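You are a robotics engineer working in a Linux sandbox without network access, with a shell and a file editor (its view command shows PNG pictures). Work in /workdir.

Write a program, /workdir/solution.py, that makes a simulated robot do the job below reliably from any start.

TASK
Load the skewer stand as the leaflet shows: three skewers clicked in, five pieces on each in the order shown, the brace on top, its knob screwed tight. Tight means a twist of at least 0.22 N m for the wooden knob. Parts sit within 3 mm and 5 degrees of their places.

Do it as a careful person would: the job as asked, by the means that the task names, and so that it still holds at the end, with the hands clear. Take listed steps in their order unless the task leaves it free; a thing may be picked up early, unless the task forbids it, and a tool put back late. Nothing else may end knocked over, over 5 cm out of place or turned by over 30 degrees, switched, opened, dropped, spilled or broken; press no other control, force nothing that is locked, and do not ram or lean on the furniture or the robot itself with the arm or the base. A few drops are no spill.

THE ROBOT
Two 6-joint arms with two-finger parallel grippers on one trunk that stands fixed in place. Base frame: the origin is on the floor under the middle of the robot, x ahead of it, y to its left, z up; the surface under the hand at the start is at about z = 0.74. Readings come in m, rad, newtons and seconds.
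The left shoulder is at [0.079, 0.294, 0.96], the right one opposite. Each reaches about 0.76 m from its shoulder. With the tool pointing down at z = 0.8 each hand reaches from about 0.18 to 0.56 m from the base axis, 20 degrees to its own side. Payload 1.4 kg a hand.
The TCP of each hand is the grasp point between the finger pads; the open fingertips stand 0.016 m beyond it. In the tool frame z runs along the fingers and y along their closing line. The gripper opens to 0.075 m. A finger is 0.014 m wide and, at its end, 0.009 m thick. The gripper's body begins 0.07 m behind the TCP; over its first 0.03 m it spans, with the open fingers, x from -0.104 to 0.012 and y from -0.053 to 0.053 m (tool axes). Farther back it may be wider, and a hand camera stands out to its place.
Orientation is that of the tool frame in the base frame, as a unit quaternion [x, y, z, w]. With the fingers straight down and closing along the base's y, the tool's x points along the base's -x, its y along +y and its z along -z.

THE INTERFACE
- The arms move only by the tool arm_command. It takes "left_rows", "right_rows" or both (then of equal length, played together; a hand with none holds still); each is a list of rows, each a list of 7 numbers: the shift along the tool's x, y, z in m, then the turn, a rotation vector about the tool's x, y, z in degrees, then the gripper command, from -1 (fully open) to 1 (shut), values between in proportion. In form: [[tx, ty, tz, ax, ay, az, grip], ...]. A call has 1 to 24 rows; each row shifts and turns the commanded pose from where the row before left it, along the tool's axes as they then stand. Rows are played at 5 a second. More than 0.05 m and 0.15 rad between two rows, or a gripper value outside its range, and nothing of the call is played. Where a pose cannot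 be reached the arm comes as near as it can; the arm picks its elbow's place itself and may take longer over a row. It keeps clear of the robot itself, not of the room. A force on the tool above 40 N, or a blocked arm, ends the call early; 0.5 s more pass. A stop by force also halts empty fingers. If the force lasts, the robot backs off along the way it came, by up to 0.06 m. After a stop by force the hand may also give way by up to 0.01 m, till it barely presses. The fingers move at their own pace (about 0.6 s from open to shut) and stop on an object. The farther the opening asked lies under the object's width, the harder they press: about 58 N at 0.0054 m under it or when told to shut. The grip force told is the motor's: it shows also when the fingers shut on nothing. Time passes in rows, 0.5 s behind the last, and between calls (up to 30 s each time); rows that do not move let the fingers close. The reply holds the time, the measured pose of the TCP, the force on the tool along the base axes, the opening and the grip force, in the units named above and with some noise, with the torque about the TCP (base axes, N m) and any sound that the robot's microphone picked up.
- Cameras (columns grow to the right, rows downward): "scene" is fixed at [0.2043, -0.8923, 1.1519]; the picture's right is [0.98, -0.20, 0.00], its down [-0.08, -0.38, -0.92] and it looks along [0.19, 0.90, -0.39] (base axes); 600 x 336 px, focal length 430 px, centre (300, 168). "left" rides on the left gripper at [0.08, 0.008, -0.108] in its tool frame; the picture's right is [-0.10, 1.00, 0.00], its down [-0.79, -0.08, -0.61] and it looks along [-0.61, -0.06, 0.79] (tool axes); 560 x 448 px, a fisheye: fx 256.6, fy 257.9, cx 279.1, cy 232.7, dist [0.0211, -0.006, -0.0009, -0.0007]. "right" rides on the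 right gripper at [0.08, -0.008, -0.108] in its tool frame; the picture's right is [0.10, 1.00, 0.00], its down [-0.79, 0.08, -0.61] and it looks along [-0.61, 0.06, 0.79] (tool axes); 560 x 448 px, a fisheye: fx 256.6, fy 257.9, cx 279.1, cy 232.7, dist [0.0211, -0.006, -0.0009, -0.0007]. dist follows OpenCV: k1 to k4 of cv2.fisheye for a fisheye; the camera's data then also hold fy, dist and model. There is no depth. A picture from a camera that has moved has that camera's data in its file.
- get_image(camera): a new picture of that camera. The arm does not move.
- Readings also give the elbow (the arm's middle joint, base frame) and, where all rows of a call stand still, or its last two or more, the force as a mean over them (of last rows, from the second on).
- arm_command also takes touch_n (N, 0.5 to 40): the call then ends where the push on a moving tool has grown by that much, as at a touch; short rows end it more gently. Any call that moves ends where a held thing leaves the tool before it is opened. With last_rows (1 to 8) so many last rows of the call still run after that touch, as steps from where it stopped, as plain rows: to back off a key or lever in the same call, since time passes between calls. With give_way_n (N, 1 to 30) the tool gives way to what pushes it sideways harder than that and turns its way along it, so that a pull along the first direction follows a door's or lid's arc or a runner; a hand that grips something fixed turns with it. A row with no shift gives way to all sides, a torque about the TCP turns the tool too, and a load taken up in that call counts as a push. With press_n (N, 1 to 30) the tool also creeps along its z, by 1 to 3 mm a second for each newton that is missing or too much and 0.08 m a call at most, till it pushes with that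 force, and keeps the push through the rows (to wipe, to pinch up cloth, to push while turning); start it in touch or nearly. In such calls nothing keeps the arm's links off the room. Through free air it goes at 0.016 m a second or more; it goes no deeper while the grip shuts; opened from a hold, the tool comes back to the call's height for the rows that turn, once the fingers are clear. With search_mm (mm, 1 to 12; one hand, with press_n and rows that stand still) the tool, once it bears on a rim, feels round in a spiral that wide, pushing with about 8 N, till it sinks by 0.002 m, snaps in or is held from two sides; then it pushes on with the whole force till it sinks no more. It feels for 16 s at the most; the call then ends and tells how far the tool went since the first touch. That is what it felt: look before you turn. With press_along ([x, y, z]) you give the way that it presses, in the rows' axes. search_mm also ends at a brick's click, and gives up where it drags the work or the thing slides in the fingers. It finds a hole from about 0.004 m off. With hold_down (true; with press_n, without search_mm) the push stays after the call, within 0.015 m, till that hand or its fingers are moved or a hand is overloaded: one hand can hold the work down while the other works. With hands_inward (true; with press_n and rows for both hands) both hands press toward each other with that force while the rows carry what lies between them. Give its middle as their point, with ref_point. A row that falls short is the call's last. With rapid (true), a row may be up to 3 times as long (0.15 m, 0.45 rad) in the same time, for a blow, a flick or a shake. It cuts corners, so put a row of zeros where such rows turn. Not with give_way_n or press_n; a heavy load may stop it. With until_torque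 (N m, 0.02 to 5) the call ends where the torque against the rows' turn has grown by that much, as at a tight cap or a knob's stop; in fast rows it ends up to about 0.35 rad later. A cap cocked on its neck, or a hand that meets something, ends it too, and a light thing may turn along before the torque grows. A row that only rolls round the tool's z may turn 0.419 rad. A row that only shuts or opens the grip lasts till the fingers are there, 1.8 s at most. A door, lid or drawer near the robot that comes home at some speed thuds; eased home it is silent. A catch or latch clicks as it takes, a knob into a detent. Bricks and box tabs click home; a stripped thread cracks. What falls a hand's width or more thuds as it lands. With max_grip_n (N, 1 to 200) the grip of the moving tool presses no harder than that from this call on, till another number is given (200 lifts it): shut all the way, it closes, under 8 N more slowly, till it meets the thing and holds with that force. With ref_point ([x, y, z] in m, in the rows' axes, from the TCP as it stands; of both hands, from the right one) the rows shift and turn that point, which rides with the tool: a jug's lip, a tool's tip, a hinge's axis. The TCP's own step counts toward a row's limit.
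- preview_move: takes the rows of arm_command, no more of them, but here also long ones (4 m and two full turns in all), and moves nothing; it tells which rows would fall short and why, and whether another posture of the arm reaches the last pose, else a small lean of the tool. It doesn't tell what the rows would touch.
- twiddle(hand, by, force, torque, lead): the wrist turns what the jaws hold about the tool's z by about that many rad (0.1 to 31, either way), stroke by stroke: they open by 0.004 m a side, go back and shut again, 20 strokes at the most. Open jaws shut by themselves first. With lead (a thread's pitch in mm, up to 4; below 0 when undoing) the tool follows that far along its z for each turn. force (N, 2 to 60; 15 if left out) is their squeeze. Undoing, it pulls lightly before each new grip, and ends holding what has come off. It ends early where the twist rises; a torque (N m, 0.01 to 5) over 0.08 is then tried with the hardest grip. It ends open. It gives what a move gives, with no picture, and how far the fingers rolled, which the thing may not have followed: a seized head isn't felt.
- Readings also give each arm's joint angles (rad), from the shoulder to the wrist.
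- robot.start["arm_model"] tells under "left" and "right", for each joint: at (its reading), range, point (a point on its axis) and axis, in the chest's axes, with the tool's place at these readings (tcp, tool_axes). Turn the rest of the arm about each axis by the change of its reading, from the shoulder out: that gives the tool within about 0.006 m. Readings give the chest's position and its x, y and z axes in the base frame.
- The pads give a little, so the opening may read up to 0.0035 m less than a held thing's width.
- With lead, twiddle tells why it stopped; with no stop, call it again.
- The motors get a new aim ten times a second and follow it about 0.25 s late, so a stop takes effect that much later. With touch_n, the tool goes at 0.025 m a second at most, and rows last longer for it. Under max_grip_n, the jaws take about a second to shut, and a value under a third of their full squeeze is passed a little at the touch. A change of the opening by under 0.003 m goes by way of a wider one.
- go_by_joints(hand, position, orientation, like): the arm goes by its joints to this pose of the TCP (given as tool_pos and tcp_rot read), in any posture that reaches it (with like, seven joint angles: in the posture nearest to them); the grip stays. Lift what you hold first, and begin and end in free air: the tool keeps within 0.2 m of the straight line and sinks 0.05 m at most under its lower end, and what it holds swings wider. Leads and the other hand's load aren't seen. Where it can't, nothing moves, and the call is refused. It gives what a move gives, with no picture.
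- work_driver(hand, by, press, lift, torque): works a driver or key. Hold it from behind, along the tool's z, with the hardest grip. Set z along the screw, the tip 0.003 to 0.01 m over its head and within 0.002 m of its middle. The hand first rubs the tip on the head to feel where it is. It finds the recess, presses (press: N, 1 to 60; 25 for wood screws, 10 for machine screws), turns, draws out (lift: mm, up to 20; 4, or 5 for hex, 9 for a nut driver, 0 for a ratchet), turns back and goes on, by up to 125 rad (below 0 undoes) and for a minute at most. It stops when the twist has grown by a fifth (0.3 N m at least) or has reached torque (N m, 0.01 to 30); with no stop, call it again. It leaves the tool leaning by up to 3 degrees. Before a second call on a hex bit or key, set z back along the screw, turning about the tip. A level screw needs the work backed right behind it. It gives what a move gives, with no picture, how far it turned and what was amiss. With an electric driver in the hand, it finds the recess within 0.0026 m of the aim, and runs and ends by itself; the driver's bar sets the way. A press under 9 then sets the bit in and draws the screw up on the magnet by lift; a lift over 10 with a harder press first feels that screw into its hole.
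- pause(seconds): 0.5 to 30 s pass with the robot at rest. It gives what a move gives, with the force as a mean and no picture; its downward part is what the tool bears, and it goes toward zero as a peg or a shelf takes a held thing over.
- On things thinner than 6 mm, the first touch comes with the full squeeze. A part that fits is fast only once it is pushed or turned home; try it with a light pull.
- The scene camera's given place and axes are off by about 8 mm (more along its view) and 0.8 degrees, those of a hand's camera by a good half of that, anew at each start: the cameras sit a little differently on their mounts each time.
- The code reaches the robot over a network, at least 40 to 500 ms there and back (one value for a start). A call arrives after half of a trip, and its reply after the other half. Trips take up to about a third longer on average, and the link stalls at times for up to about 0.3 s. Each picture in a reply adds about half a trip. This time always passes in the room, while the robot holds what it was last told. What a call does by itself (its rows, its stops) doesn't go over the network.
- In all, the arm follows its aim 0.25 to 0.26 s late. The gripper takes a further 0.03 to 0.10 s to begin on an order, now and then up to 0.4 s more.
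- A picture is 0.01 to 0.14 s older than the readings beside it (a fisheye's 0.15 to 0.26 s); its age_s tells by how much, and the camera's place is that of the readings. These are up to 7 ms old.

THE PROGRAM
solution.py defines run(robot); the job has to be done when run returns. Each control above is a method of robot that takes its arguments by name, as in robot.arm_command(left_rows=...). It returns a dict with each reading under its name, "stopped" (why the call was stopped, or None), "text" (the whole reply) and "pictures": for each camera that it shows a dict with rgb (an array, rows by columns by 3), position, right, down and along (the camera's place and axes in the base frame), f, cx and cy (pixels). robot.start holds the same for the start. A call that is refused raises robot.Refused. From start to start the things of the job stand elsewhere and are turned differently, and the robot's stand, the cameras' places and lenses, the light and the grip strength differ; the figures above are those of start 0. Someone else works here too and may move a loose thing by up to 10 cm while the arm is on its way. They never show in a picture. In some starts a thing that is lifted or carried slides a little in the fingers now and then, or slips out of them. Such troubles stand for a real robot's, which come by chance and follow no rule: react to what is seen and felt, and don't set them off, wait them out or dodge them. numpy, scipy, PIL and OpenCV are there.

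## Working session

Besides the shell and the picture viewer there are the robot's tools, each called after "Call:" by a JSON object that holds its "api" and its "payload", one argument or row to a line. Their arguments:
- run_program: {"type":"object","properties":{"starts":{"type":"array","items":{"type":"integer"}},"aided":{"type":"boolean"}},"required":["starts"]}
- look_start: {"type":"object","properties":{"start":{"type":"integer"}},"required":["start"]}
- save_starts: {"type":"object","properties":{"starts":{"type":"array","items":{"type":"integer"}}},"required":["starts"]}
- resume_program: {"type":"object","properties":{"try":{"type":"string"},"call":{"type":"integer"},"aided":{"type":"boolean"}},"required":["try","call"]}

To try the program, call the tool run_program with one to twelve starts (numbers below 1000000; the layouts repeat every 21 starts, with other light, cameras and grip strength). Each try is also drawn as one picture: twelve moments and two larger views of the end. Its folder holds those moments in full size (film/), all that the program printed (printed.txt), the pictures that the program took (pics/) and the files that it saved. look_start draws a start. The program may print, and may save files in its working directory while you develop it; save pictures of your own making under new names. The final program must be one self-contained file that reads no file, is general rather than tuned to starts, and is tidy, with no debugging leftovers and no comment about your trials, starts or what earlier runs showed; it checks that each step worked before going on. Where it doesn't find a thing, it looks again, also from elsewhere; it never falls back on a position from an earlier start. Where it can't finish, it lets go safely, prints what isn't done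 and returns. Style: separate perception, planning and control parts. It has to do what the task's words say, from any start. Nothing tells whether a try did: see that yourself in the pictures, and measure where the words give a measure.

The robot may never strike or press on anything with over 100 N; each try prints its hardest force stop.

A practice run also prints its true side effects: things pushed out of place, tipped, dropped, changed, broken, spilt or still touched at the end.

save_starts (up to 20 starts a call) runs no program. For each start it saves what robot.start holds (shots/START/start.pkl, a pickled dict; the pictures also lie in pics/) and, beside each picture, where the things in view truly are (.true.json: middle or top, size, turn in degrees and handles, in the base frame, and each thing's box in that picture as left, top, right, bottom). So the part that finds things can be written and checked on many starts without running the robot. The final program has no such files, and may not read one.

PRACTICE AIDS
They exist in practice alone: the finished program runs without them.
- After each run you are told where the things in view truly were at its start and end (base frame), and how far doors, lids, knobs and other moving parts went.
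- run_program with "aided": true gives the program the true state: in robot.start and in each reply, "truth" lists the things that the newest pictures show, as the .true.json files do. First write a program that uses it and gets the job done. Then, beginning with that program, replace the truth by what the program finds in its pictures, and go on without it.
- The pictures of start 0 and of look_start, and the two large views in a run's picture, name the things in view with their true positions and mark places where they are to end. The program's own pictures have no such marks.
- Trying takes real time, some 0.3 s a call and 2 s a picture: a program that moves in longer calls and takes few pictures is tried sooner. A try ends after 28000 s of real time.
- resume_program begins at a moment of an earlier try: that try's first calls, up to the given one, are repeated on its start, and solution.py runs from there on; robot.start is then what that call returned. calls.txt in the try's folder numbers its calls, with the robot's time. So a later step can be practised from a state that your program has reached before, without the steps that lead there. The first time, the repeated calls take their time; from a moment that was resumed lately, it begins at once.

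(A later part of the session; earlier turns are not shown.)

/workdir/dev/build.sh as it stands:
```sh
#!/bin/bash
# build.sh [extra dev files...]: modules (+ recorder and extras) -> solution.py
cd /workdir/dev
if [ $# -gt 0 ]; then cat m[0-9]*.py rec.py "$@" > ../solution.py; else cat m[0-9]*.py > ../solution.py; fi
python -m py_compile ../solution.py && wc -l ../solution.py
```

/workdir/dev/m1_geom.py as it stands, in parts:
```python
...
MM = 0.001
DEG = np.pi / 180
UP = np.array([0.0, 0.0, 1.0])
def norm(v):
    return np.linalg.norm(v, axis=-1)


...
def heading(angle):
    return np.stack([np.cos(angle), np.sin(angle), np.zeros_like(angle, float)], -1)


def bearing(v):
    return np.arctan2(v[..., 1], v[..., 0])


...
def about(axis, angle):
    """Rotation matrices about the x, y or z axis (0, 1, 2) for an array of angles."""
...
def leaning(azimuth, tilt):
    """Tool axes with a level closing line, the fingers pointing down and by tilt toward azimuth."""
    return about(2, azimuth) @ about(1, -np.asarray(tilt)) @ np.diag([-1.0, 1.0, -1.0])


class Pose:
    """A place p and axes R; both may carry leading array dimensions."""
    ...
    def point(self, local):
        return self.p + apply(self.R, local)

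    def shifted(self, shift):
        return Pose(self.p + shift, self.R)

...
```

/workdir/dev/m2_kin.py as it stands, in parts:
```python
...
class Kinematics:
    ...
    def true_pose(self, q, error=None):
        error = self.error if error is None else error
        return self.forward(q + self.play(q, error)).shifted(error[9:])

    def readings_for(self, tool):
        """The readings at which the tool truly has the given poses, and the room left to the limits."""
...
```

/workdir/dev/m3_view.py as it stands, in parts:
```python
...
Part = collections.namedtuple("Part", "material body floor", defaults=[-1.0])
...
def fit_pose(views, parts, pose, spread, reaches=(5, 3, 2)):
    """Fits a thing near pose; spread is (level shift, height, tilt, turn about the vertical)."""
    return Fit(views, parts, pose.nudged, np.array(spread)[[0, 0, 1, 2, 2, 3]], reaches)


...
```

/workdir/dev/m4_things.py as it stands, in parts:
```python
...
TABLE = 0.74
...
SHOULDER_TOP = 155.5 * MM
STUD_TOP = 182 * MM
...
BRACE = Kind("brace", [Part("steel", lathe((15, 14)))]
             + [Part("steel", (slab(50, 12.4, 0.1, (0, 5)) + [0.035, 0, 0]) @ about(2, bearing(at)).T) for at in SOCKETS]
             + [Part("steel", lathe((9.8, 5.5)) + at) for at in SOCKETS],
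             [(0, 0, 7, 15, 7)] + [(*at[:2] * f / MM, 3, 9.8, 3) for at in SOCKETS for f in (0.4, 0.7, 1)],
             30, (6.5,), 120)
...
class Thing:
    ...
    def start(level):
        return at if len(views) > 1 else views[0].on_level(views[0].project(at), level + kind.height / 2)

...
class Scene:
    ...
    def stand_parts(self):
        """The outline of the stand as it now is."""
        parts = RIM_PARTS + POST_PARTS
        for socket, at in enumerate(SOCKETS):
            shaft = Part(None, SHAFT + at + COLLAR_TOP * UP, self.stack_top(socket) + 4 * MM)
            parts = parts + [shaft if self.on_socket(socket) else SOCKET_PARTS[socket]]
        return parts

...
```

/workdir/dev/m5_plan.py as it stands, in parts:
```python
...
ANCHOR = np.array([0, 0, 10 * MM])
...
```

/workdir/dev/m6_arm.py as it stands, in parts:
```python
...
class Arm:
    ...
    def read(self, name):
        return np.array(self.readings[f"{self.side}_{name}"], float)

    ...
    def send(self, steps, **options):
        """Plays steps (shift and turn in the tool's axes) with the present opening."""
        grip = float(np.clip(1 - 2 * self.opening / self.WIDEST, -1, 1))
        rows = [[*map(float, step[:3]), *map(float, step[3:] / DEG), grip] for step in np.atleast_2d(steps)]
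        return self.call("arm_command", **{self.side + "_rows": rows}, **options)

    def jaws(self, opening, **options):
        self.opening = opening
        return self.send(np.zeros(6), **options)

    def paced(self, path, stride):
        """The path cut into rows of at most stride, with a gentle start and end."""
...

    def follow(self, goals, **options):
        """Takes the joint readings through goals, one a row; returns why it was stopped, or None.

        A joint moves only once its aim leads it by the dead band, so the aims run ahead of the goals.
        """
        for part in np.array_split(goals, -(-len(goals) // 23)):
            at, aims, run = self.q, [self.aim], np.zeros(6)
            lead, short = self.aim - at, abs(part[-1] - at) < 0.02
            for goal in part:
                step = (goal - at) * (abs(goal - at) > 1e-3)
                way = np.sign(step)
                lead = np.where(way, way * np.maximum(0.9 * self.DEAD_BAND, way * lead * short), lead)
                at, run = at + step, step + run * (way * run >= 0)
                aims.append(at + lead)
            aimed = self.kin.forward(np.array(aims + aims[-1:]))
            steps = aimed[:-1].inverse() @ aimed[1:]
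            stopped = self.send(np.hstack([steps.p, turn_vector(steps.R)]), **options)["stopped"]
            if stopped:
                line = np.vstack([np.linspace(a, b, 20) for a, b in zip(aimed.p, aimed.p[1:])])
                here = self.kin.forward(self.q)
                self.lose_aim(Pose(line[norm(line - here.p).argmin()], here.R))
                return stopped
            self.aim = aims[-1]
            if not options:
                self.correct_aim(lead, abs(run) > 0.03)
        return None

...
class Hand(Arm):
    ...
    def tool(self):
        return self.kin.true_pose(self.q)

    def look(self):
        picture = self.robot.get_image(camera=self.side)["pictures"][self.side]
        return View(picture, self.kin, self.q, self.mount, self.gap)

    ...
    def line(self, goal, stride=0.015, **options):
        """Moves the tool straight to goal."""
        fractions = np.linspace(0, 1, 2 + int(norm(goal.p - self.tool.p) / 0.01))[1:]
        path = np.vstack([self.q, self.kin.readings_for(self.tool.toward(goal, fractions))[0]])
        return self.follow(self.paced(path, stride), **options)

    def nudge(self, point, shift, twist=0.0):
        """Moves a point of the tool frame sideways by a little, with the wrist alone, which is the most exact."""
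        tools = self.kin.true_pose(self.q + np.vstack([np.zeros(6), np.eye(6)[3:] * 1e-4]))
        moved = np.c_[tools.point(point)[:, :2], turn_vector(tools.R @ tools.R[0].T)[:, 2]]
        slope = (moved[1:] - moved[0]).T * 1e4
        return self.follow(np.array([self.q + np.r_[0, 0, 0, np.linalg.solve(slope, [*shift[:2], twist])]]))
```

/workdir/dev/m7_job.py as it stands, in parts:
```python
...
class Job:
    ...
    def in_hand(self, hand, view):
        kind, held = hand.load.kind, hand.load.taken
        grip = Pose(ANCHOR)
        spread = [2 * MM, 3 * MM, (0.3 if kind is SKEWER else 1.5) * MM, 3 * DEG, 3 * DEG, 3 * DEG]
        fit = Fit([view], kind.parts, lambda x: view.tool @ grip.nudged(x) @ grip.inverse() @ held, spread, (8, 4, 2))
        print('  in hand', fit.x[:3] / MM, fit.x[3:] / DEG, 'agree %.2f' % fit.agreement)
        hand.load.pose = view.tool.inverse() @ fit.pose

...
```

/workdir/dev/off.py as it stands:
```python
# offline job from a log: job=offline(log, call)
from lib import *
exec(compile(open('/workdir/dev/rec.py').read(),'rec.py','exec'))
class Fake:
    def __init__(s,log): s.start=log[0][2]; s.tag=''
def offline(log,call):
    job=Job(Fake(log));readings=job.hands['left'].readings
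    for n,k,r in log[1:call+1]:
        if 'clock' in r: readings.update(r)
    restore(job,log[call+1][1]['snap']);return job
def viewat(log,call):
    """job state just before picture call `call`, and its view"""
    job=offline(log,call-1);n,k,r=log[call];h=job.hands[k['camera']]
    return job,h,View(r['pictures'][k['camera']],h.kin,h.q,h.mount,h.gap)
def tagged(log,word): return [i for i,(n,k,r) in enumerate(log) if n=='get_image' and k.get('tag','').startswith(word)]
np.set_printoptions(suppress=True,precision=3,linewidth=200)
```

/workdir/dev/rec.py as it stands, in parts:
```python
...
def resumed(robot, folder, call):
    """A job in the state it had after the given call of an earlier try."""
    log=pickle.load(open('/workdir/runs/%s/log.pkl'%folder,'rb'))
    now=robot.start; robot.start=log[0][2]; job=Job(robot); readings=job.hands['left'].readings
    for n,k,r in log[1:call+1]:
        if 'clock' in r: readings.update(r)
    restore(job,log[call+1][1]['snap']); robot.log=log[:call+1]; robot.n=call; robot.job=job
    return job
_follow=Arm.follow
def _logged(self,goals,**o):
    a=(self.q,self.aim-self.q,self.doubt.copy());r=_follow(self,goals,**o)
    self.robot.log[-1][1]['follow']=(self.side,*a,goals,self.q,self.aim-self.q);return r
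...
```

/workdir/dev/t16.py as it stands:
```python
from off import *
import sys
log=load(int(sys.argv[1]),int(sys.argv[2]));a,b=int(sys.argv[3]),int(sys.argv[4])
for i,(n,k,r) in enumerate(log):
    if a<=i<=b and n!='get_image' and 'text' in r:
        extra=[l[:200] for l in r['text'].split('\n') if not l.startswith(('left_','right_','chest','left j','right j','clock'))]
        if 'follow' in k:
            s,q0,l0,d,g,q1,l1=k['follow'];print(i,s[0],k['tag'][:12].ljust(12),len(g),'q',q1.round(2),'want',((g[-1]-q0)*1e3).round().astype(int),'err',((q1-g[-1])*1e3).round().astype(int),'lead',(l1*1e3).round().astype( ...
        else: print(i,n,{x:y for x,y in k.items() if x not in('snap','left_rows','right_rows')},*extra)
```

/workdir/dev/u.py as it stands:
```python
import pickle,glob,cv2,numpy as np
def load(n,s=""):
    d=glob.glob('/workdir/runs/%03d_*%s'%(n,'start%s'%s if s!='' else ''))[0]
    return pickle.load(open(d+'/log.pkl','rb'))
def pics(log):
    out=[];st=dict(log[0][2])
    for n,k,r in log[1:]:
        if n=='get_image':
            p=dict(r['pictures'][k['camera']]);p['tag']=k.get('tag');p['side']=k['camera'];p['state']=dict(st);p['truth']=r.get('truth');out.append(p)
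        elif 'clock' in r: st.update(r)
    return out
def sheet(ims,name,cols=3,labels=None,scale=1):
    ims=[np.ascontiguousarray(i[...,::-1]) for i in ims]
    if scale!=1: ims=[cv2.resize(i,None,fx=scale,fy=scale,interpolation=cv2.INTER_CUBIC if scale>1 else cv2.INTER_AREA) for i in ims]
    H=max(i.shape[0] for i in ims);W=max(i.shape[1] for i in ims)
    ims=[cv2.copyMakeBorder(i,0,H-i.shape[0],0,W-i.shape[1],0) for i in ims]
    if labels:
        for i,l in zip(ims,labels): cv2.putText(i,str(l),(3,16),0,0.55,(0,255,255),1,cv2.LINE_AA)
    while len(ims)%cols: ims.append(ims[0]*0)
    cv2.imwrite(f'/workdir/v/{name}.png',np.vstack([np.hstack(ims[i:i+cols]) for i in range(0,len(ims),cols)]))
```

Call:
{"api": "resume_program", "payload": {
  "try": "013_start0",
  "call": 107
}}

```text
start 0: the program ran to its end; ended at 219 s after 20 calls; force stops 0; side effects: none; picture: runs/014_start0/film.png
truly, at the start (base frame, m): skewer stand middle [0.365, -0.12, 0.831], turned -90.0 degrees; three-armed brace middle [0.282, -0.38, 0.773], turned -94.0 degrees; red onion piece middle [0.273, 0.31, 0.749], turned -139.0 degrees; red onion piece middle [0.554, 0.164, 0.754], turned 95.0 degrees; red onion piece middle [0.523, -0.075, 0.749], turned 141.0 degrees; pork cube middle [0.387, 0.277, 0.753], turned -17.0 degrees; pork cube middle [0.504, 0.086, 0.763], turned -90.0 degrees; pork cube middle [0.433, 0.21, 0.763], turned -72.0 degrees; pickle chunk middle [0.332, 0.233, 0.759], turned 105.0 degrees; pickle chunk middle [0.421, 0.028, 0.749], turned 18.0 degrees; pickle chunk middle [0.501, 0.169, 0.759], turned -7.0 degrees; smoked sausage chunk middle [0.532, 0.03, 0.756], turned -173.0 degrees; smoked sausage chunk middle [0.436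, 0.083, 0.761], turned 81.0 degrees; smoked sausage chunk middle [0.444, 0.149, 0.761], turned -100.0 degrees; pineapple chunk middle [0.213, 0.287, 0.75], turned 79.0 degrees; pineapple chunk middle [0.469, 0.277, 0.75], turned -141.0 degrees
truly, at the end (base frame, m): skewer stand middle [0.365, -0.12, 0.831], turned -90.0 degrees; three-armed brace middle [0.349, -0.121, 0.902], turned -90.0 degrees; red onion piece middle [0.273, 0.31, 0.749], turned -139.0 degrees; red onion piece middle [0.554, 0.164, 0.754], turned 95.0 degrees; red onion piece middle [0.523, -0.075, 0.749], turned 141.0 degrees; pork cube middle [0.387, 0.277, 0.753], turned -17.0 degrees; pork cube middle [0.504, 0.086, 0.763], turned -90.0 degrees; pork cube middle [0.433, 0.21, 0.763], turned -72.0 degrees; pickle chunk middle [0.332, 0.233, 0.759], turned 104.0 degrees; pickle chunk middle [0.421, 0.028, 0.749], turned 18.0 degrees; pickle chunk middle [0.501, 0.169, 0.759], turned -7.0 degrees; smoked sausage chunk middle [0.532, 0.03, 0.756], turned -173.0 degrees; smoked sausage chunk middle [0.436, 0.083, 0.761], turned 81.0 degrees; smoked sausage chunk middle [0.444, 0.149, 0.761], turned -100.0 degrees; pineapple chunk middle [0.213, 0.287, 0.75], turned 79.0 degrees; pineapple chunk middle [0.523, 0.264, 0.757], turned 7.0 degrees
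(array([ 0.62,  0.08,  2.12,  0.19,  0.98, -0.48]), np.float64(0.9363266725364907))
    ['clock: 200.3', "right joints allow a turn about the tool's z of: [0.524, -3.665]", "stopped in row 4 (right hand): the force on the tool changed by as much as was asked; the commanded pose now lies on the row's line, as far along as the tool got"] p [ 354.4 -116.3  215.5] F [-0.9  0.6  0.9] M [0.03 0.03 0.06] gap 32.6 call 111
    ['clock: 202.3', "right joints allow a turn about the tool's z of: [0.524, -3.665]"] p [ 354.5 -115.9  215.1] F [0.5 0.  5.6] M [ 0.    0.02 -0.02] gap 32.6 call 113
    ['clock: 205.8', "right joints allow a turn about the tool's z of: [1.571, -2.618]"] p [ 357.  -116.9  214.2] F [ 1.1 -1.   5.4] M [ 0.01  0.   -0.02] gap 32.6 call 115
    ['clock: 209.2', "right joints allow a turn about the tool's z of: [0.524, -3.665]"] p [ 355.4 -112.   214.6] F [ 0.  -0.2  2.2] M [-0.01 -0.04  0.02] gap 32.6 call 117
    ['clock: 211.9', 'right hand out of reach, approached as far as the arm can: row 7 (row 7: joint 6 at its end (1 is at the shoulder); short by 0.0 m and 0.087 rad)', "right joints allow a turn about the tool's z of: [0.0, -4.189]"] p [ 358.8 -110.5  215.1] F [0.6 1.  4.5] M [-0.03  0.    0.03] gap 32.6 call 119
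    ['clock: 213.5', 'right hand out of reach, approached as far as the arm can: row 1 (row 1: joint 6 at its end (1 is at the shoulder); short by 0.0 m and 0.087 rad)', "right joints allow a turn about the tool's z of: [0.0, -4.189]"] p [ 359.3 -111.4  215.1] F [0.6 0.  3.7] M [0.   0.03 0.  ] gap 32.6 call 121
    ['clock: 215.5', "right joints allow a turn about the tool's z of: [0.0, -4.189]"] p [ 358.5 -111.8  214.9] F [1.1 0.7 0.9] M [0.06 0.03 0.03] gap 32.6 call 123
    ['clock: 217.4', "right joints allow a turn about the tool's z of: [0.0, -4.189]", 'heard: thud'] p [ 356.6 -114.7  214.2] F [-0.7 -0.2  0.1] M [0.04 0.02 0.02] gap 44.6 call 125
```

```bash
cd /workdir/dev; python - <<'E'
from u import *
P=pics(load(14,0));print(len(P));P=P[-10:]
sheet([P[0]['rgb']],'b',1,scale=1.5)
sheet([p['rgb'][130:330,180:380] for p in P],'a',5,[p['tag'] for p in P],1.9)
E
```

```text
58
```

View /workdir/v/a.png

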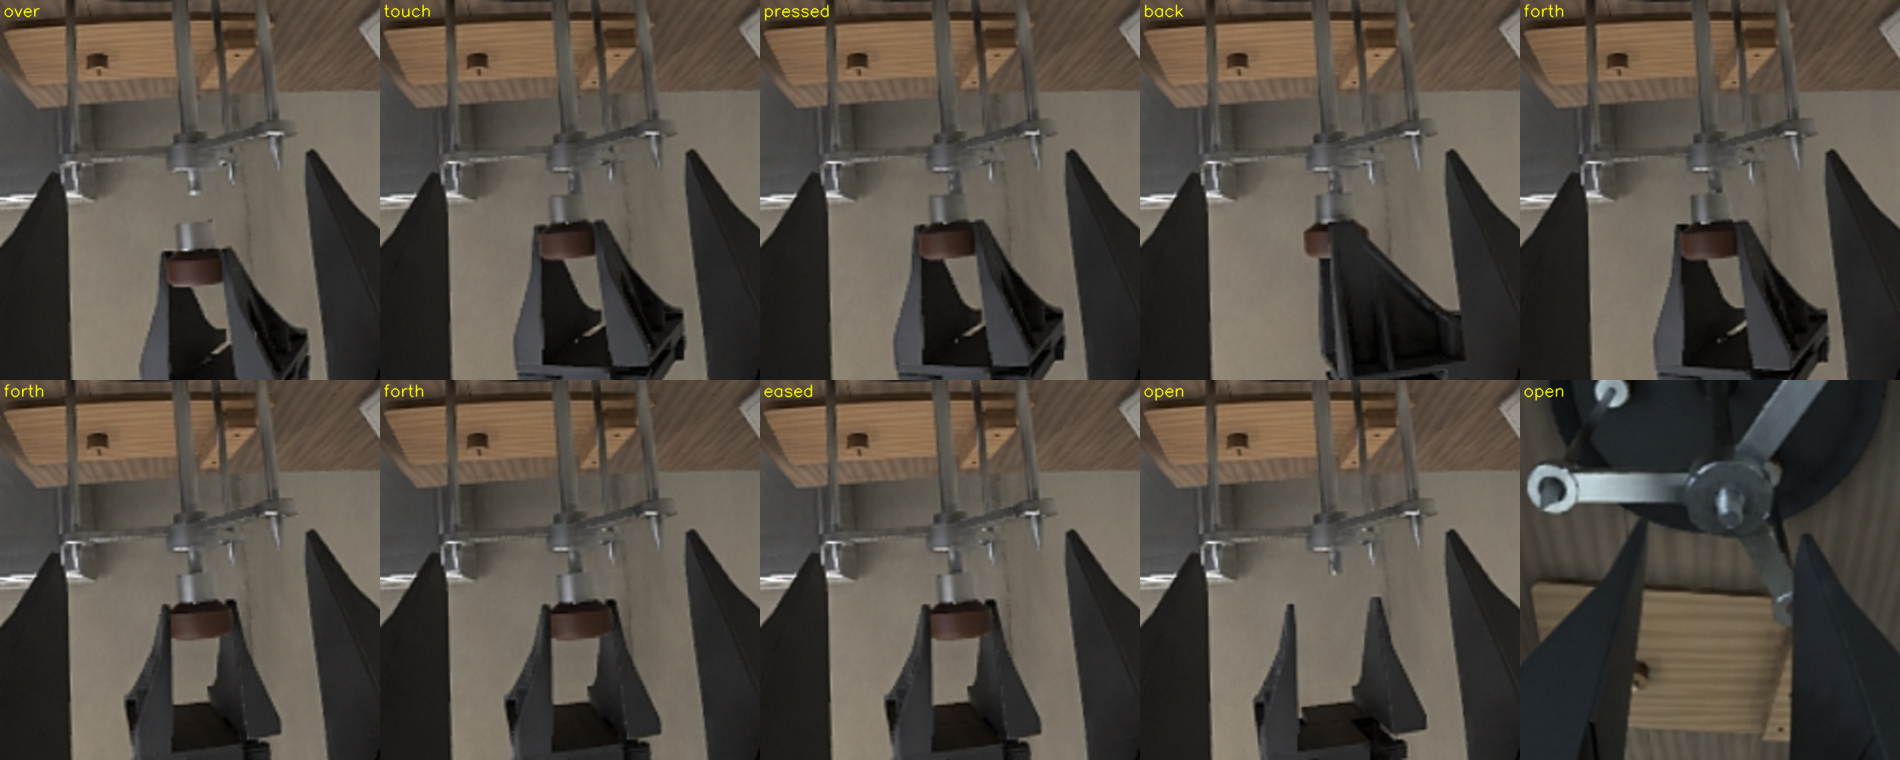

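```bash
cd /workdir/dev; python t16.py 14 0 80 112 | cut -c1-200
```

```text
80 l              13 q [-0.23  0.01  1.78  1.32  1.56 -0.16] want [-699  272 -161  248  341  496] err [ -6   5   2   5   8 -10] lead [  0   6 -11   2   2   8] [-1.4, -0.7, -1.5]
81 r              16 q [-0.32  0.05  2.36  0.55  1.54 -0.29] want [-978  -69  365 -286   36  141] err [ 1  4  1 -2 -1 -5] lead [-5  8  9 -5  7  8] [-0.4, 1.0, 0.5]
83 r hover brace  5 q [-0.31  0.22  2.42  0.32  1.54 -0.27] want [  10  165   59 -233   10   21] err [-2  4 -1  0 -6 -5] lead [ 6  7 10 -6 12 10] [0.7, 0.2, 1.7]
85 arm_command {'max_grip_n': 200, 'tag': 'at brace'}
86 r at brace     4 q [-0.31  0.13  2.37  0.46  1.55 -0.27] want [  0 -92 -50 140   0   0] err [ 0  4 -3 -2  2  0] lead [  2 -13  -8   8   5   3] [-0.1, -0.6, -1.4]
88 r lifted brace 14 q [0.54 0.31 1.55 1.12 1.68 0.49] want [ 839  176 -830  666  124  757] err [ 4 -3  8 -6  3 -1] lead [  2  13 -14  11   4   6] [-1.5, -0.9, -1.5]
90 r over brace   1 q [0.54 0.31 1.54 1.12 1.69 0.5 ] want [ 0  0  0  1  7 11] err [ 0  0 -1  1  2  1] lead [  2  13 -13  10   4   5] [-1.2, -1.3, -1.8]
92 r down         5 q [0.54 0.32 1.69 0.96 1.69 0.5 ] want [   0   22  158 -180    0    0] err [  0 -11 -12  19  -2   0] lead [ 0 -4  4  0  0  0] [-0.2, 0.1, -0.9] stopped in row 6 (right hand): the f
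94 arm_command {'tag': 'down'}
95 r down         4 q [0.54 0.31 1.55 1.11 1.69 0.5 ] want [   0  -11 -146  163    2    0] err [ 2  4  1 -5  5  0] lead [ -2 -14 -10   7   0   0] [0.6, -0.1, -1.3]
97 r done brace   14 q [ 0.25  0.95  1.07  1.11  1.59 -0.69] want [ -288   634  -470    -6  -102 -1194] err [  3   4 -10   2   2   2] lead [-5  9 -8  5 -7 -6] [0.8, -0.1, -0.9]
99 r hover knob   5 q [ 0.25  1.03  1.13  0.98  1.59 -0.69] want [  -1   83   53 -130   -2   -7] err [ 1 -4  7 -3  2  5] lead [ -5  12   6  -4  -8 -10] [0.5, 0.1, 0.2]
101 arm_command {'max_grip_n': 200, 'tag': 'at knob'}
102 r at knob      4 q [ 0.25  1.    1.08  1.07  1.59 -0.7 ] want [  0 -43 -42  85   0   0] err [-1 20 -8  8 -2 -2] lead [ -2 -11  -6   3  -5  -5] [0.3, -0.9, -0.4]
104 r lifted knob  23 q [0.43 0.31 1.51 1.3  1.6  1.44] want [ 178 -688  433  229   -1 2140] err [ 1 -8  1 -4  8 -4] lead [ 4 -6  9 -4  3  7] [1.3, -0.1, -1.0]
106 r over knob    1 q [0.43 0.31 1.51 1.3  1.59 1.44] want [ 0  0  0  3 -9  0] err [2 0 2 2 0 5] lead [ 2 -6  7  5 -7  2] [1.4, 0.1, 0.1]
108 l              15 q [ 0.32 -0.1   2.14  0.55  0.81 -0.79] want [ 552 -106  352 -773 -751 -641] err [ 3 -7  8  5  6  4] lead [  2  -4   6 -10 -10  -7] [-0.1, -0.2, -1.0]
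109 l              9 q [ 0.62  0.07  2.13  0.19  0.98 -0.48] want [ 297  178  -20 -361  166  309] err [ 5 -9  8  2  1  0] lead [  1  13 -14  -7   6   5] [-0.9, -0.1, 0.3]
111 r over         3 q [0.43 0.3  1.58 1.25 1.59 1.44] want [  0   4  90 -94   0   0] err [  0  -8 -25  38   2   0] lead [10  7 -8  1  0 10] [-0.9, 0.6, 0.9] stopped in row 4 (right hand): the force o
```

```bash
cd /workdir/dev; python - <<'E'
s=open('m6_arm.py').read()
s=s.replace("lead = np.where(way, way * np.maximum(0.9 * self.DEAD_BAND, way * lead * short), lead)\n                at, run = at + step, step + run * (way * run >= 0)",
"at, run = at + step, step + run * (way * run >= 0)\n                lead = np.sign(run) * np.maximum(0.9 * self.DEAD_BAND, np.sign(run) * lead * short)")
s+='''
    def dipped(self, point, depth):
        """The posture in which the shoulder alone has lowered a point of the tool frame by depth."""
        shoulder = np.eye(6)[1]
        drop = -np.diff(self.kin.true_pose(self.q + np.outer([0, 0.02], shoulder)).point(point)[:, 2])[0]
        return self.q + shoulder * 0.02 * depth / drop

    def dip(self, point, depth, **options):
        """Lowers the tool with the shoulder alone, so that the other joints keep their aim."""
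        return self.follow(np.linspace(self.q, self.dipped(point, depth), 4)[1:], **options)
'''
open('m6_arm.py','w').write(s)
E
cat > e7.py <<'E'
def say(hand,r):
    print('   ', [l[:100] for l in r['text'].split('\n') if not l.startswith(('left_','right_','chest','left j'))], 'p',((hand.tool.p-TABLE*UP)/MM).round(1),'F',hand.read('contact_force'),'M',hand.read('moment'),'gap %.1f'%(hand.gap/MM),'call',hand.robot.n)
def main(robot):
    job=resumed(robot,'014_start0',110);S=job.scene;L,hand=job.hands['left'],job.hands['right']
    pt=hand.load.pose.point([0,0,-0.025]);say(hand,hand.readings)
    print(hand.kin.true_pose(hand.dipped(pt,0.014)).point(pt)-hand.tool.point(pt),hand.kin.base)
    hand.dip(pt,0.010);say(hand,hand.readings);robot.tag='near';L.look();hand.look()
    hand.dip(pt,0.012,touch_n=6);say(hand,hand.readings);robot.tag='touch';L.look()
    r=hand.send(np.zeros((3,6)),press_n=4);say(hand,r);robot.tag='pressed';L.look()
    for i in range(3):
        r=hand.send(np.tile([0,0,0,0,0,-0.1],(10,1)),press_n=4);say(hand,r);robot.tag='back';L.look()
    for i in range(3):
        r=hand.send(np.tile([0,0,0,0,0,0.1],(10,1)),press_n=4);say(hand,r);robot.tag='forth';L.look()
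    r=hand.send(np.tile([0,0,-0.001,0,0,0],(3,1)));say(hand,r);robot.tag='eased';L.look()
    r=hand.jaws(0.044);say(hand,r);robot.tag='open';L.look();hand.look()
E
./build.sh e7.py
```

```text
1438 ../solution.py
```

Call:
{"api": "resume_program", "payload": {
  "try": "014_start0",
  "call": 110
}}

```text
start 0: the program ran to its end; ended at 230 s after 24 calls; force stops 0; side effects: skewer knob is still touched; picture: runs/015_start0/film.png
truly, at the start (base frame, m): skewer stand middle [0.365, -0.12, 0.831], turned -90.0 degrees; three-armed brace middle [0.282, -0.38, 0.773], turned -94.0 degrees; red onion piece middle [0.273, 0.31, 0.749], turned -139.0 degrees; red onion piece middle [0.554, 0.164, 0.754], turned 95.0 degrees; red onion piece middle [0.523, -0.075, 0.749], turned 141.0 degrees; pork cube middle [0.387, 0.277, 0.753], turned -17.0 degrees; pork cube middle [0.504, 0.086, 0.763], turned -90.0 degrees; pork cube middle [0.433, 0.21, 0.763], turned -72.0 degrees; pickle chunk middle [0.332, 0.233, 0.759], turned 105.0 degrees; pickle chunk middle [0.421, 0.028, 0.749], turned 18.0 degrees; pickle chunk middle [0.501, 0.169, 0.759], turned -7.0 degrees; smoked sausage chunk middle [0.532, 0.03, 0.756], turned -173.0 degrees; smoked sausage chunk middle [0.436, 0.083, 0.761], turned 81.0 degrees; smoked sausage chunk middle [0.444, 0.149, 0.761], turned -100.0 degrees; pineapple chunk middle [0.213, 0.287, 0.75], turned 79.0 degrees; pineapple chunk middle [0.469, 0.277, 0.75], turned -141.0 degrees
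truly, at the end (base frame, m): skewer stand middle [0.365, -0.12, 0.831], turned -90.0 degrees; three-armed brace middle [0.349, -0.12, 0.902], turned -90.0 degrees; red onion piece middle [0.273, 0.31, 0.749], turned -139.0 degrees; red onion piece middle [0.554, 0.164, 0.754], turned 95.0 degrees; red onion piece middle [0.523, -0.075, 0.749], turned 141.0 degrees; pork cube middle [0.387, 0.277, 0.753], turned -17.0 degrees; pork cube middle [0.504, 0.086, 0.763], turned -90.0 degrees; pork cube middle [0.433, 0.21, 0.763], turned -72.0 degrees; pickle chunk middle [0.332, 0.233, 0.759], turned 105.0 degrees; pickle chunk middle [0.421, 0.028, 0.749], turned 18.0 degrees; pickle chunk middle [0.501, 0.169, 0.759], turned -7.0 degrees; smoked sausage chunk middle [0.532, 0.03, 0.756], turned -173.0 degrees; smoked sausage chunk middle [0.436, 0.083, 0.761], turned 81.0 degrees; smoked sausage chunk middle [0.444, 0.149, 0.761], turned -100.0 degrees; pineapple chunk middle [0.213, 0.287, 0.75], turned 79.0 degrees; pineapple chunk middle [0.469, 0.277, 0.75], turned -141.0 degrees
    ['clock: 197.6'] p [ 356.7 -114.9  230.6] F [ 0.   1.  -0.4] M [ 0.05 -0.05 -0.02] gap 32.6 call 110
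[-0.   -0.   -0.01] [ 0.06 -0.3   0.92]
    ['clock: 199.6', "right joints allow a turn about the tool's z of: [0.524, -3.665]"] p [ 356.1 -116.3  222.8] F [-1.   0.  -0.4] M [ 0.01 -0.03 -0.03] gap 32.6 call 111
    ['clock: 202.4', "right joints allow a turn about the tool's z of: [0.524, -3.665]", 'stopped in row 4 (right hand): the force on the tool changed by as much as was asked; the commanded '] p [ 356.2 -116.3  216.4] F [ 0.6 -0.2  0.9] M [ 0.   -0.01 -0.03] gap 32.6 call 114
    ['clock: 204.3', "right joints allow a turn about the tool's z of: [0.524, -3.665]"] p [ 356.3 -116.2  215.4] F [1.5 0.4 5.3] M [-0.01  0.02 -0.03] gap 32.6 call 116
    ['clock: 207.8', "right joints allow a turn about the tool's z of: [1.571, -2.618]"] p [ 359.1 -118.2  214.7] F [ 0.1 -0.9  5.2] M [ 0.03 -0.05 -0.02] gap 32.6 call 118
    ['clock: 211.2', "right joints allow a turn about the tool's z of: [2.443, -1.571]"] p [ 358.9 -114.9  209.9] F [ 1.7 -0.4  2.6] M [ 0.    0.04 -0.08] gap 32.6 call 120
    ['clock: 214.6', "right joints allow a turn about the tool's z of: [3.491, -0.698]"] p [ 365.9 -129.   209.5] F [ 4.  -1.1  5.5] M [-0.14  0.08 -0.08] gap 24.0 call 122
    ['clock: 217.7', "right joints allow a turn about the tool's z of: [2.793, -1.222]", 'stopped in row 9 (right hand): the held thing left the tool; the commanded pose is now the measured '] p [ 346.  -134.5  220.5] F [0.8 1.3 3.5] M [ 0.1  -0.05  0.  ] gap 0.0 call 124
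    ['clock: 221.1', "right joints allow a turn about the tool's z of: [1.92, -2.269]"] p [ 337.1 -124.2  219.3] F [-1.   2.7  3.5] M [ 0.08 -0.12  0.09] gap 0.0 call 126
    ['clock: 224.5', "right joints allow a turn about the tool's z of: [0.873, -3.316]"] p [ 337.4 -111.5  218.5] F [-1.   3.7  2.6] M [0.07 0.02 0.06] gap 0.0 call 128
    ['clock: 226.5', "right joints allow a turn about the tool's z of: [0.873, -3.316]"] p [ 337.4 -111.4  219.1] F [-2.1  4.9  1.7] M [0.06 0.   0.07] gap 0.0 call 130
    ['clock: 228.5', "right joints allow a turn about the tool's z of: [0.873, -3.316]"] p [ 325.3 -126.8  222.3] F [-2.9  1.6  5.2] M [ 0.08 -0.04  0.09] gap 43.6 call 132
```

```bash
cd /workdir/dev; python - <<'E'
from u import *
P=pics(load(15,0));print(len(P));P=[p for p in P[-13:] if p['side']=='left']
sheet([p['rgb'][190:290,235:335] for p in P],'a',6,[p['tag'] for p in P],3)
E
```

```text
62
```

View /workdir/v/a.png

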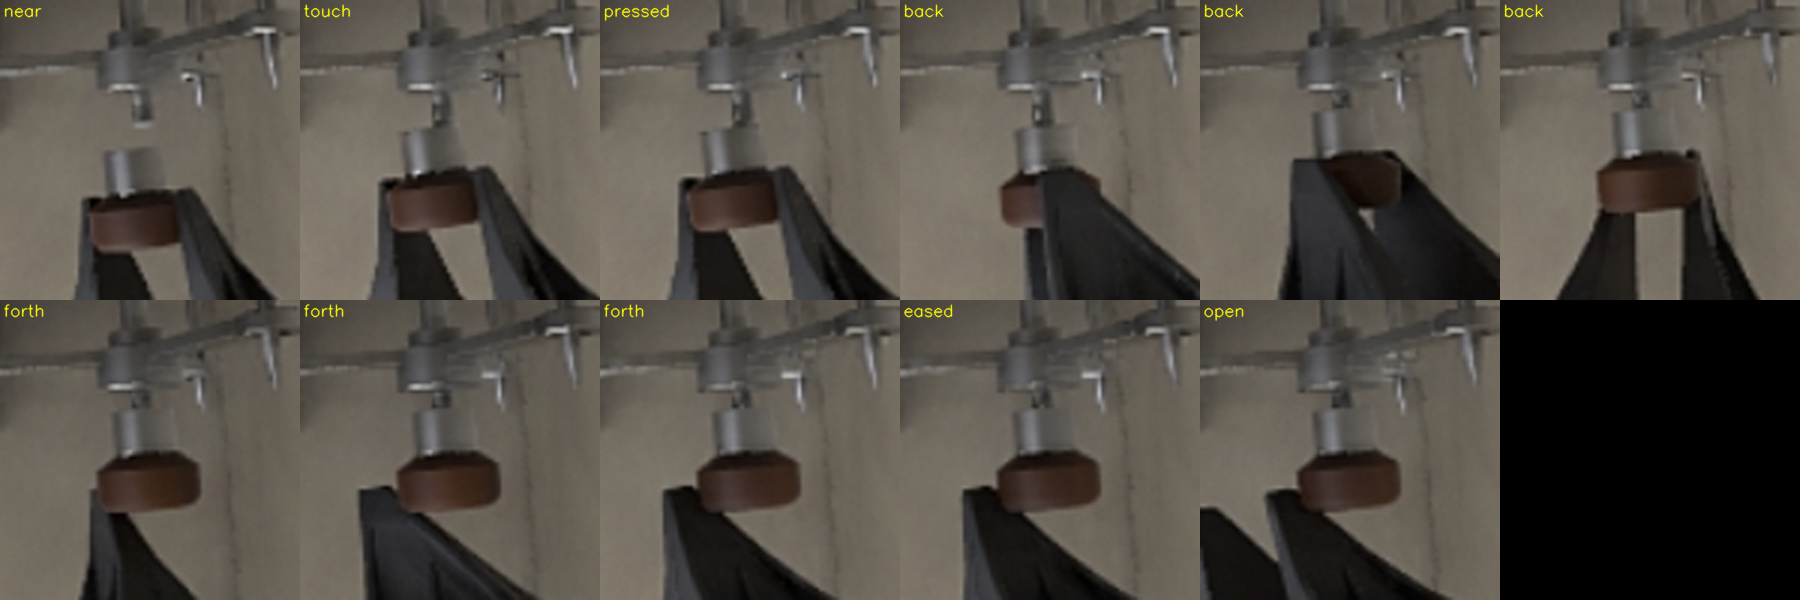

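```bash
cd /workdir/dev
python - <<'E'
s=open('m6_arm.py').read()
s=s.replace("def follow(self, goals, **options):","def follow(self, goals, touching=False, **options):")
s=s.replace("            if not options:\n","            if not touching:\n")
s+='''
    def spin(self, tool, centre, angle, sink=0.0, **options):
        """Takes the tool from the pose tool round the vertical through centre, sinking by sink on the way."""
        share = np.linspace(0, 1, 3 + int(abs(angle) / 0.15))
        poses = Pose(centre - np.outer(share * sink, UP), about(2, share * angle)) @ tool.shifted(-centre)
        return self.follow(self.paced(self.kin.readings_for(poses)[0], 0.02), **options)

    def circle(self, tool, radius):
        """Takes the tool once round the pose tool, in the level."""
        poses = tool.shifted(radius * heading(np.arange(10) * 40 * DEG))
        return self.follow(self.kin.readings_for(poses)[0], touching=True)
'''
open('m6_arm.py','w').write(s)
s=open('rec.py').read()
s=s.replace("def _logged(self,goals,**o):","def _logged(self,goals,*p,**o):").replace("_follow(self,goals,**o)","_follow(self,goals,*p,**o)")
open('rec.py','w').write(s)
E
cat > e7.py <<'E'
def say(hand,r=None):
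    r=r or hand.readings
    print('   ', [l[:60] for l in r['text'].split('\n') if not l.startswith(('left_','right_','chest','left j','right j'))], 'p',((hand.tool.p-TABLE*UP)/MM).round(1),'F',hand.read('contact_force'),'M',hand.read('moment'),'gap %.1f'%(hand.gap/MM),'call',hand.robot.n)
def main(robot):
    job=resumed(robot,'014_start0',110);S=job.scene;L,hand=job.hands['left'],job.hands['right']
    pt=hand.load.pose.point([0,0,-0.025]);say(hand)
    hand.spin(hand.tool,hand.tool.point(pt),2.4);say(hand)
    def measure():
        view=hand.look();job.in_hand(hand,view);pt=hand.load.pose.point([0,0,-0.025])
        parts=S.stand_parts()+[Part(p.material,p.body+SHOULDER_TOP*UP) for p in BRACE.parts]
        f=fit_pose([view],parts,S.stand,(4*MM,3*MM,0.5*DEG,1*DEG),(6,3,2,2));mouth=f.pose.point(STUD_TOP*UP)
        h=hand.tool.point(pt)[2]-mouth[2];miss=mouth-hand.kin.true_pose(hand.dipped(pt,h)).point(pt)
        print('  height %.1f'%(h/MM),'miss',miss/MM,'ag %.2f'%f.agreement,'mouth',mouth/MM);return pt,h,miss,mouth
    pt,h,miss,mouth=measure();hand.dip(pt,h-0.004)
    for i in range(4):
        robot.tag='near';pt,h,miss,mouth=measure();L.look()
        if norm(miss)<0.6*MM: break
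        hand.nudge(pt,miss)
    hand.dip(pt,h+0.007,touching=True);say(hand);robot.tag='dip';L.look()
    deep=hand.tool.shifted((mouth[2]-0.007-hand.tool.point(pt)[2])*UP)
    for rad in (2,3.5,5):
        print('below mouth %.1f'%((mouth[2]-hand.tool.point(pt)[2])/MM))
        if mouth[2]-hand.tool.point(pt)[2]>0.004: break
        hand.circle(deep,rad*MM);say(hand);robot.tag='circle';L.look()
    c=hand.tool.point(pt);t=hand.tool.shifted(-0.002*UP)
    hand.spin(t,c,-2.4,touching=True);say(hand);robot.tag='turned';L.look()
    t=hand.tool;hand.line(t.shifted(0.006*UP),touching=True);say(hand);robot.tag='pulled';L.look()
    hand.line(t,touching=True);say(hand)
    for i in range(4):
        hand.jaws(0.048);t=hand.tool;c=t.point(pt)
        hand.spin(t,c,2.4);robot.tag='back';pt,h,miss,mouth=measure()
        hand.nudge(pt,(mouth-hand.tool.point(ANCHOR)))
        hand.jaws(0,max_grip_n=25);say(hand);t=hand.tool
        hand.spin(t,mouth,-2.4,0.001,touching=True,until_torque=0.3);say(hand);robot.tag='turned';L.look()
E
./build.sh e7.py
```

```text
1468 ../solution.py
```

Call:
{"api": "resume_program", "payload": {
  "try": "014_start0",
  "call": 110
}}

```text
start 0: the program ran to its end; ended at 307 s after 56 calls; force stops 0; side effects: skewer knob is still touched; picture: runs/016_start0/film.png
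truly, at the start (base frame, m): skewer stand middle [0.365, -0.12, 0.831], turned -90.0 degrees; three-armed brace middle [0.282, -0.38, 0.773], turned -94.0 degrees; red onion piece middle [0.273, 0.31, 0.749], turned -139.0 degrees; red onion piece middle [0.554, 0.164, 0.754], turned 95.0 degrees; red onion piece middle [0.523, -0.075, 0.749], turned 141.0 degrees; pork cube middle [0.387, 0.277, 0.753], turned -17.0 degrees; pork cube middle [0.504, 0.086, 0.763], turned -90.0 degrees; pork cube middle [0.433, 0.21, 0.763], turned -72.0 degrees; pickle chunk middle [0.332, 0.233, 0.759], turned 105.0 degrees; pickle chunk middle [0.421, 0.028, 0.749], turned 18.0 degrees; pickle chunk middle [0.501, 0.169, 0.759], turned -7.0 degrees; smoked sausage chunk middle [0.532, 0.03, 0.756], turned -173.0 degrees; smoked sausage chunk middle [0.436, 0.083, 0.761], turned 81.0 degrees; smoked sausage chunk middle [0.444, 0.149, 0.761], turned -100.0 degrees; pineapple chunk middle [0.213, 0.287, 0.75], turned 79.0 degrees; pineapple chunk middle [0.469, 0.277, 0.75], turned -141.0 degrees
truly, at the end (base frame, m): skewer stand middle [0.365, -0.12, 0.831], turned -90.0 degrees; three-armed brace middle [0.349, -0.121, 0.902], turned -90.0 degrees; red onion piece middle [0.273, 0.31, 0.749], turned -139.0 degrees; red onion piece middle [0.554, 0.164, 0.754], turned 95.0 degrees; red onion piece middle [0.523, -0.075, 0.749], turned 141.0 degrees; pork cube middle [0.387, 0.277, 0.753], turned -17.0 degrees; pork cube middle [0.504, 0.086, 0.763], turned -90.0 degrees; pork cube middle [0.433, 0.21, 0.763], turned -72.0 degrees; pickle chunk middle [0.332, 0.233, 0.759], turned 105.0 degrees; pickle chunk middle [0.421, 0.028, 0.749], turned 18.0 degrees; pickle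 chunk middle [0.501, 0.169, 0.759], turned -7.0 degrees; smoked sausage chunk middle [0.532, 0.03, 0.756], turned -173.0 degrees; smoked sausage chunk middle [0.436, 0.083, 0.761], turned 81.0 degrees; smoked sausage chunk middle [0.444, 0.149, 0.761], turned -100.0 degrees; pineapple chunk middle [0.213, 0.287, 0.75], turned 79.0 degrees; pineapple chunk middle [0.523, 0.264, 0.757], turned 7.0 degrees
[ 2.69 -0.91  0.  ] ag 0.52 mouth [ 359.84 -114.04  923.36]
  in hand [-1.28  1.28 -1.22] [-3.05  0.96  0.31] agree 0.47
  height 4.4 miss [-0.19 -1.18  0.  ] ag 0.51 mouth [ 360.67 -114.01  923.86]
  in hand [-1.22  1.19 -1.25] [-2.32  1.21  0.7 ] agree 0.48
  height 4.8 miss [0.87 0.33 0.  ] ag 0.53 mouth [ 360.49 -114.75  923.81]
    ['clock: 218.3'] p [ 361.9 -117.1  215. ] F [-1.9 -1.3  2.9] M [ 0.03 -0.01  0.02] gap 32.6 call 126
below mouth 1.8
    ['clock: 221.9'] p [ 361.8 -117.4  214.9] F [-1.5 -2.   0.7] M [ 0.02 -0.01  0.02] gap 32.6 call 128
below mouth 1.9
    ['clock: 225.5'] p [ 362.5 -116.8  214.8] F [-1.9 -2.3 -0.4] M [0.03 0.02 0.  ] gap 32.6 call 130
below mouth 1.9
    ['clock: 229.1'] p [ 363.2 -117.2  215.3] F [-3.1 -1.4  0.3] M [0.05 0.03 0.02] gap 32.6 call 132
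    ['clock: 235.1'] p [ 359.5 -115.1  210.1] F [0.4 0.5 0. ] M [ 0.16 -0.28  0.04] gap 32.6 call 134
    ['clock: 237.1'] p [ 358.8 -115.4  210.6] F [-1.4  1.3 -9.9] M [ 0.15 -0.18 -0.03] gap 32.6 call 136
    ['clock: 239.0'] p [ 359.  -114.6  210.1] F [1.  0.7 1.1] M [ 0.02 -0.04  0.01] gap 32.6 call 138
  in hand [ 1.31  0.63 -0.74] [2.32 0.53 0.34] agree 0.15
  height -8.8 miss [-3.75  5.76 -0.02] ag 0.52 mouth [ 360.07 -113.35  923.56]
    ['clock: 249.7'] p [ 360.5 -114.1  206. ] F [-0.8 -1.2 -0.7] M [-0.01  0.03  0.  ] gap 34.1 call 143
    ['clock: 255.1'] p [ 358.6 -114.8  205.8] F [1.5 0.1 0.8] M [-0.1   0.17  0.04] gap 34.1 call 144
  in hand [-2.33  0.44 -2.1 ] [-3.91  7.78 -2.01] agree 0.23
  height -10.1 miss [ 4.    2.18 -0.02] ag 0.53 mouth [ 359.52 -113.6   923.82]
    ['clock: 266.7'] p [ 360.6 -113.2  204.6] F [ 0.6 -0.1 -0.4] M [-0.04 -0.01 -0.01] gap 34.2 call 150
    ['clock: 272.1'] p [ 359.4 -115.1  204. ] F [-1.4 -0.8  0.3] M [ 0.16 -0.22  0.06] gap 34.2 call 151
  in hand [ 0.66  1.94 -3.31] [3.72 4.34 0.28] agree 0.13
  height -10.8 miss [-5.23  2.3  -0.03] ag 0.49 mouth [ 359.57 -113.17  923.95]
    ['clock: 283.5'] p [ 360.1 -114.3  204. ] F [-1.1 -0.4  0.1] M [ 0.02 -0.05  0.01] gap 34.3 call 157
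    ['clock: 288.9'] p [ 358.  -113.7  203. ] F [ 0.1 -0.4  0.9] M [ 0.   -0.02  0.01] gap 34.3 call 158
  in hand [-1.55  3.78 -3.09] [ 1.47 -2.62 -0.18] agree 0.54
  height -11.0 miss [-0.24 -7.11 -0.03] ag 0.52 mouth [ 358.75 -113.56  923.87]
    ['clock: 300.4'] p [ 360.5 -114.6  203.4] F [ 0.5 -0.3  0.4] M [-0.02  0.    0.01] gap 33.8 call 164
    ['clock: 305.8'] p [ 357.5 -113.5  203.1] F [ 1.3 -0.5  1.8] M [-0.02  0.12  0.06] gap 33.8 call 165
```

```bash
cd /workdir/dev; python - <<'E'
from u import *
P=pics(load(16,0));print(len(P));P=[p for p in P[49:] if p['side']=='left']
sheet([p['rgb'][190:290,235:335] for p in P],'a',6,[p['tag'] for p in P],3)
E
```

```text
72
```

View /workdir/v/a.png

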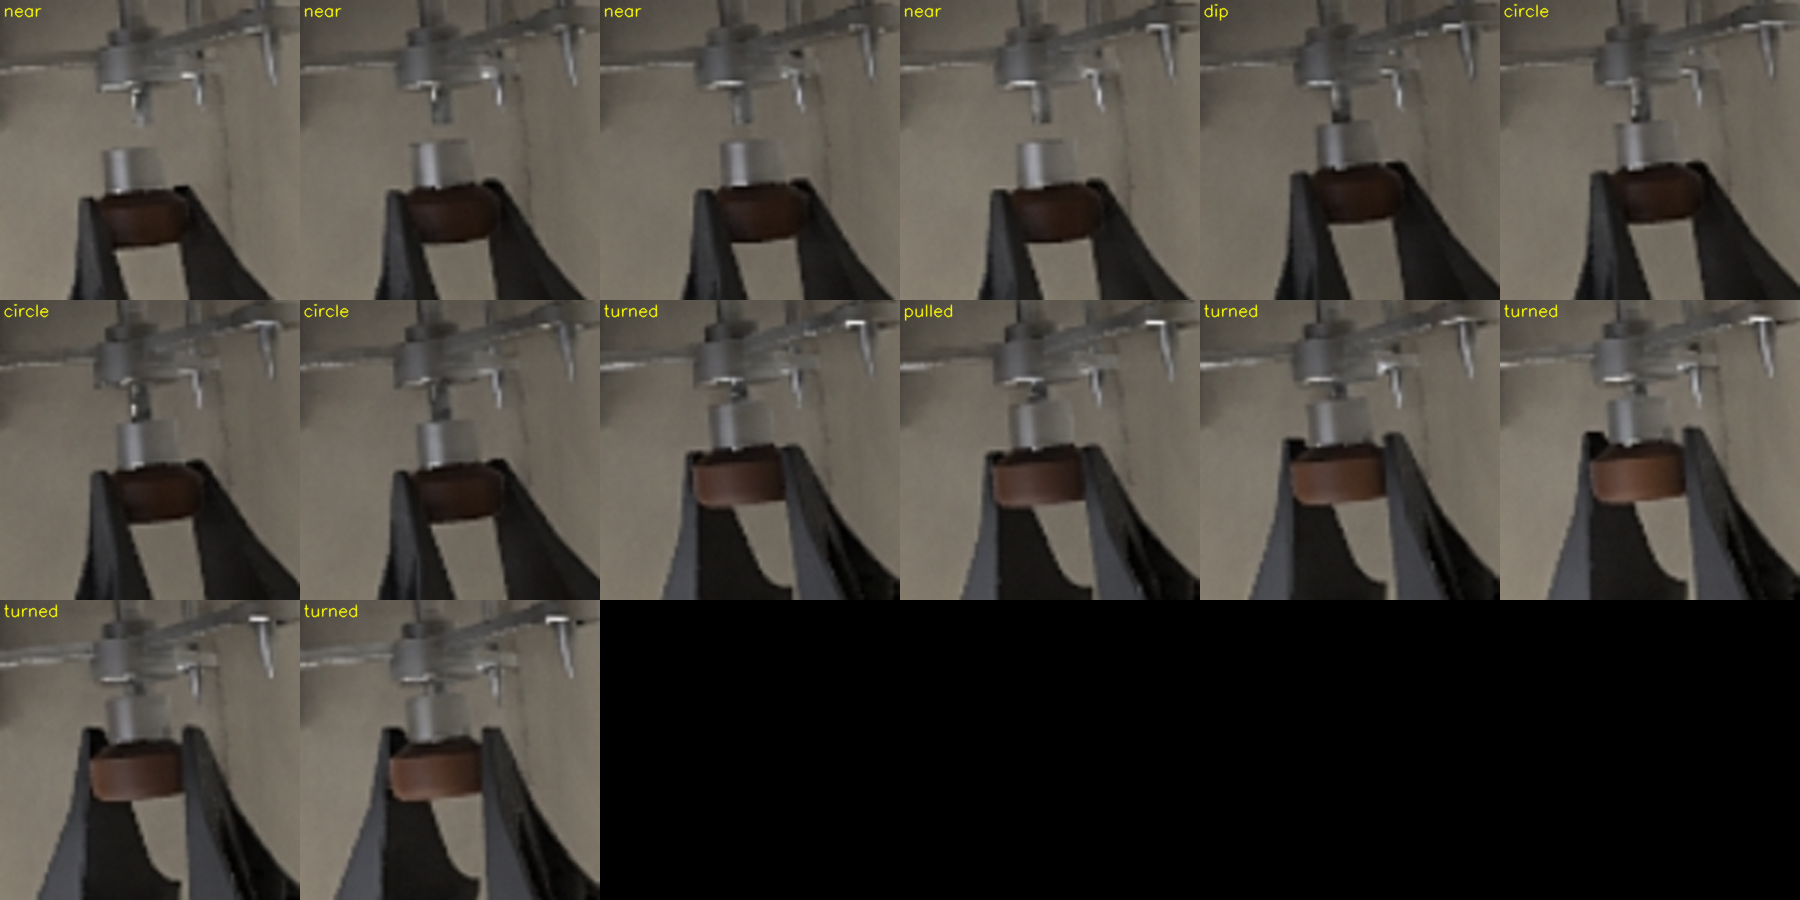

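```bash
cd /workdir/dev; cat > e7.py <<'E'
def say(hand,r=None):
    r=r or hand.readings
    print('   ', [l[:90] for l in r['text'].split('\n') if not l.startswith(('left_','right_','chest','left j','right j'))], 'az %.1f'%(bearing(hand.tool.R[:,1])/DEG),'p',((hand.tool.p-TABLE*UP)/MM).round(1),'F',hand.read('contact_force'),'M',hand.read('moment'),'gap %.1f'%(hand.gap/MM),'call',hand.robot.n)
def main(robot):
    job=resumed(robot,'016_start0',165);S=job.scene;L,hand=job.hands['left'],job.hands['right']
    c=np.array([0.3596,-0.1138,0.92]);z=0.945
    az0=bearing(hand.tool.R[:,1])-np.pi/2
    end=Pose([c[0],c[1],z],leaning(az0,0.0));start=Pose(end.p,leaning(az0+3.2,0.0))
    for i in range(12):
        hand.jaws(0.048);t=Pose(start.p,leaning(bearing(hand.tool.R[:,1])-np.pi/2,0.0))
        hand.spin(t,c,(az0+3.2-(bearing(hand.tool.R[:,1])-np.pi/2))%(2*np.pi))
        hand.jaws(0,max_grip_n=200)
        st=hand.spin(start,c,-3.2,0.0006,touching=True,until_torque=0.3);say(hand);start=start.shifted(-0.0006*UP)
        if st: break
    robot.tag='tight';L.look();hand.look()
    for lim in (0.3,0.3,0.5,0.8):
        hand.jaws(0.048);say(hand);hand.jaws(0)
        t=hand.tool;share=np.arange(1,21)*-0.02
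        poses=Pose(c,about(2,share))@t.shifted(-c)
        hand.follow(hand.kin.readings_for(poses)[0],touching=True,until_torque=lim);say(hand);L.look();v=hand.look()
        f=fit_pose([v],S.stand_parts(),S.stand,(4*MM,3*MM,0.5*DEG,5*DEG),(8,6,3,2));print(f.x[:3]/MM,f.x[3:]/DEG,f.agreement)
    hand.jaws(0.05);hand.line(hand.tool.shifted(0.03*UP))
E
./build.sh e7.py
```

```text
1456 ../solution.py
```

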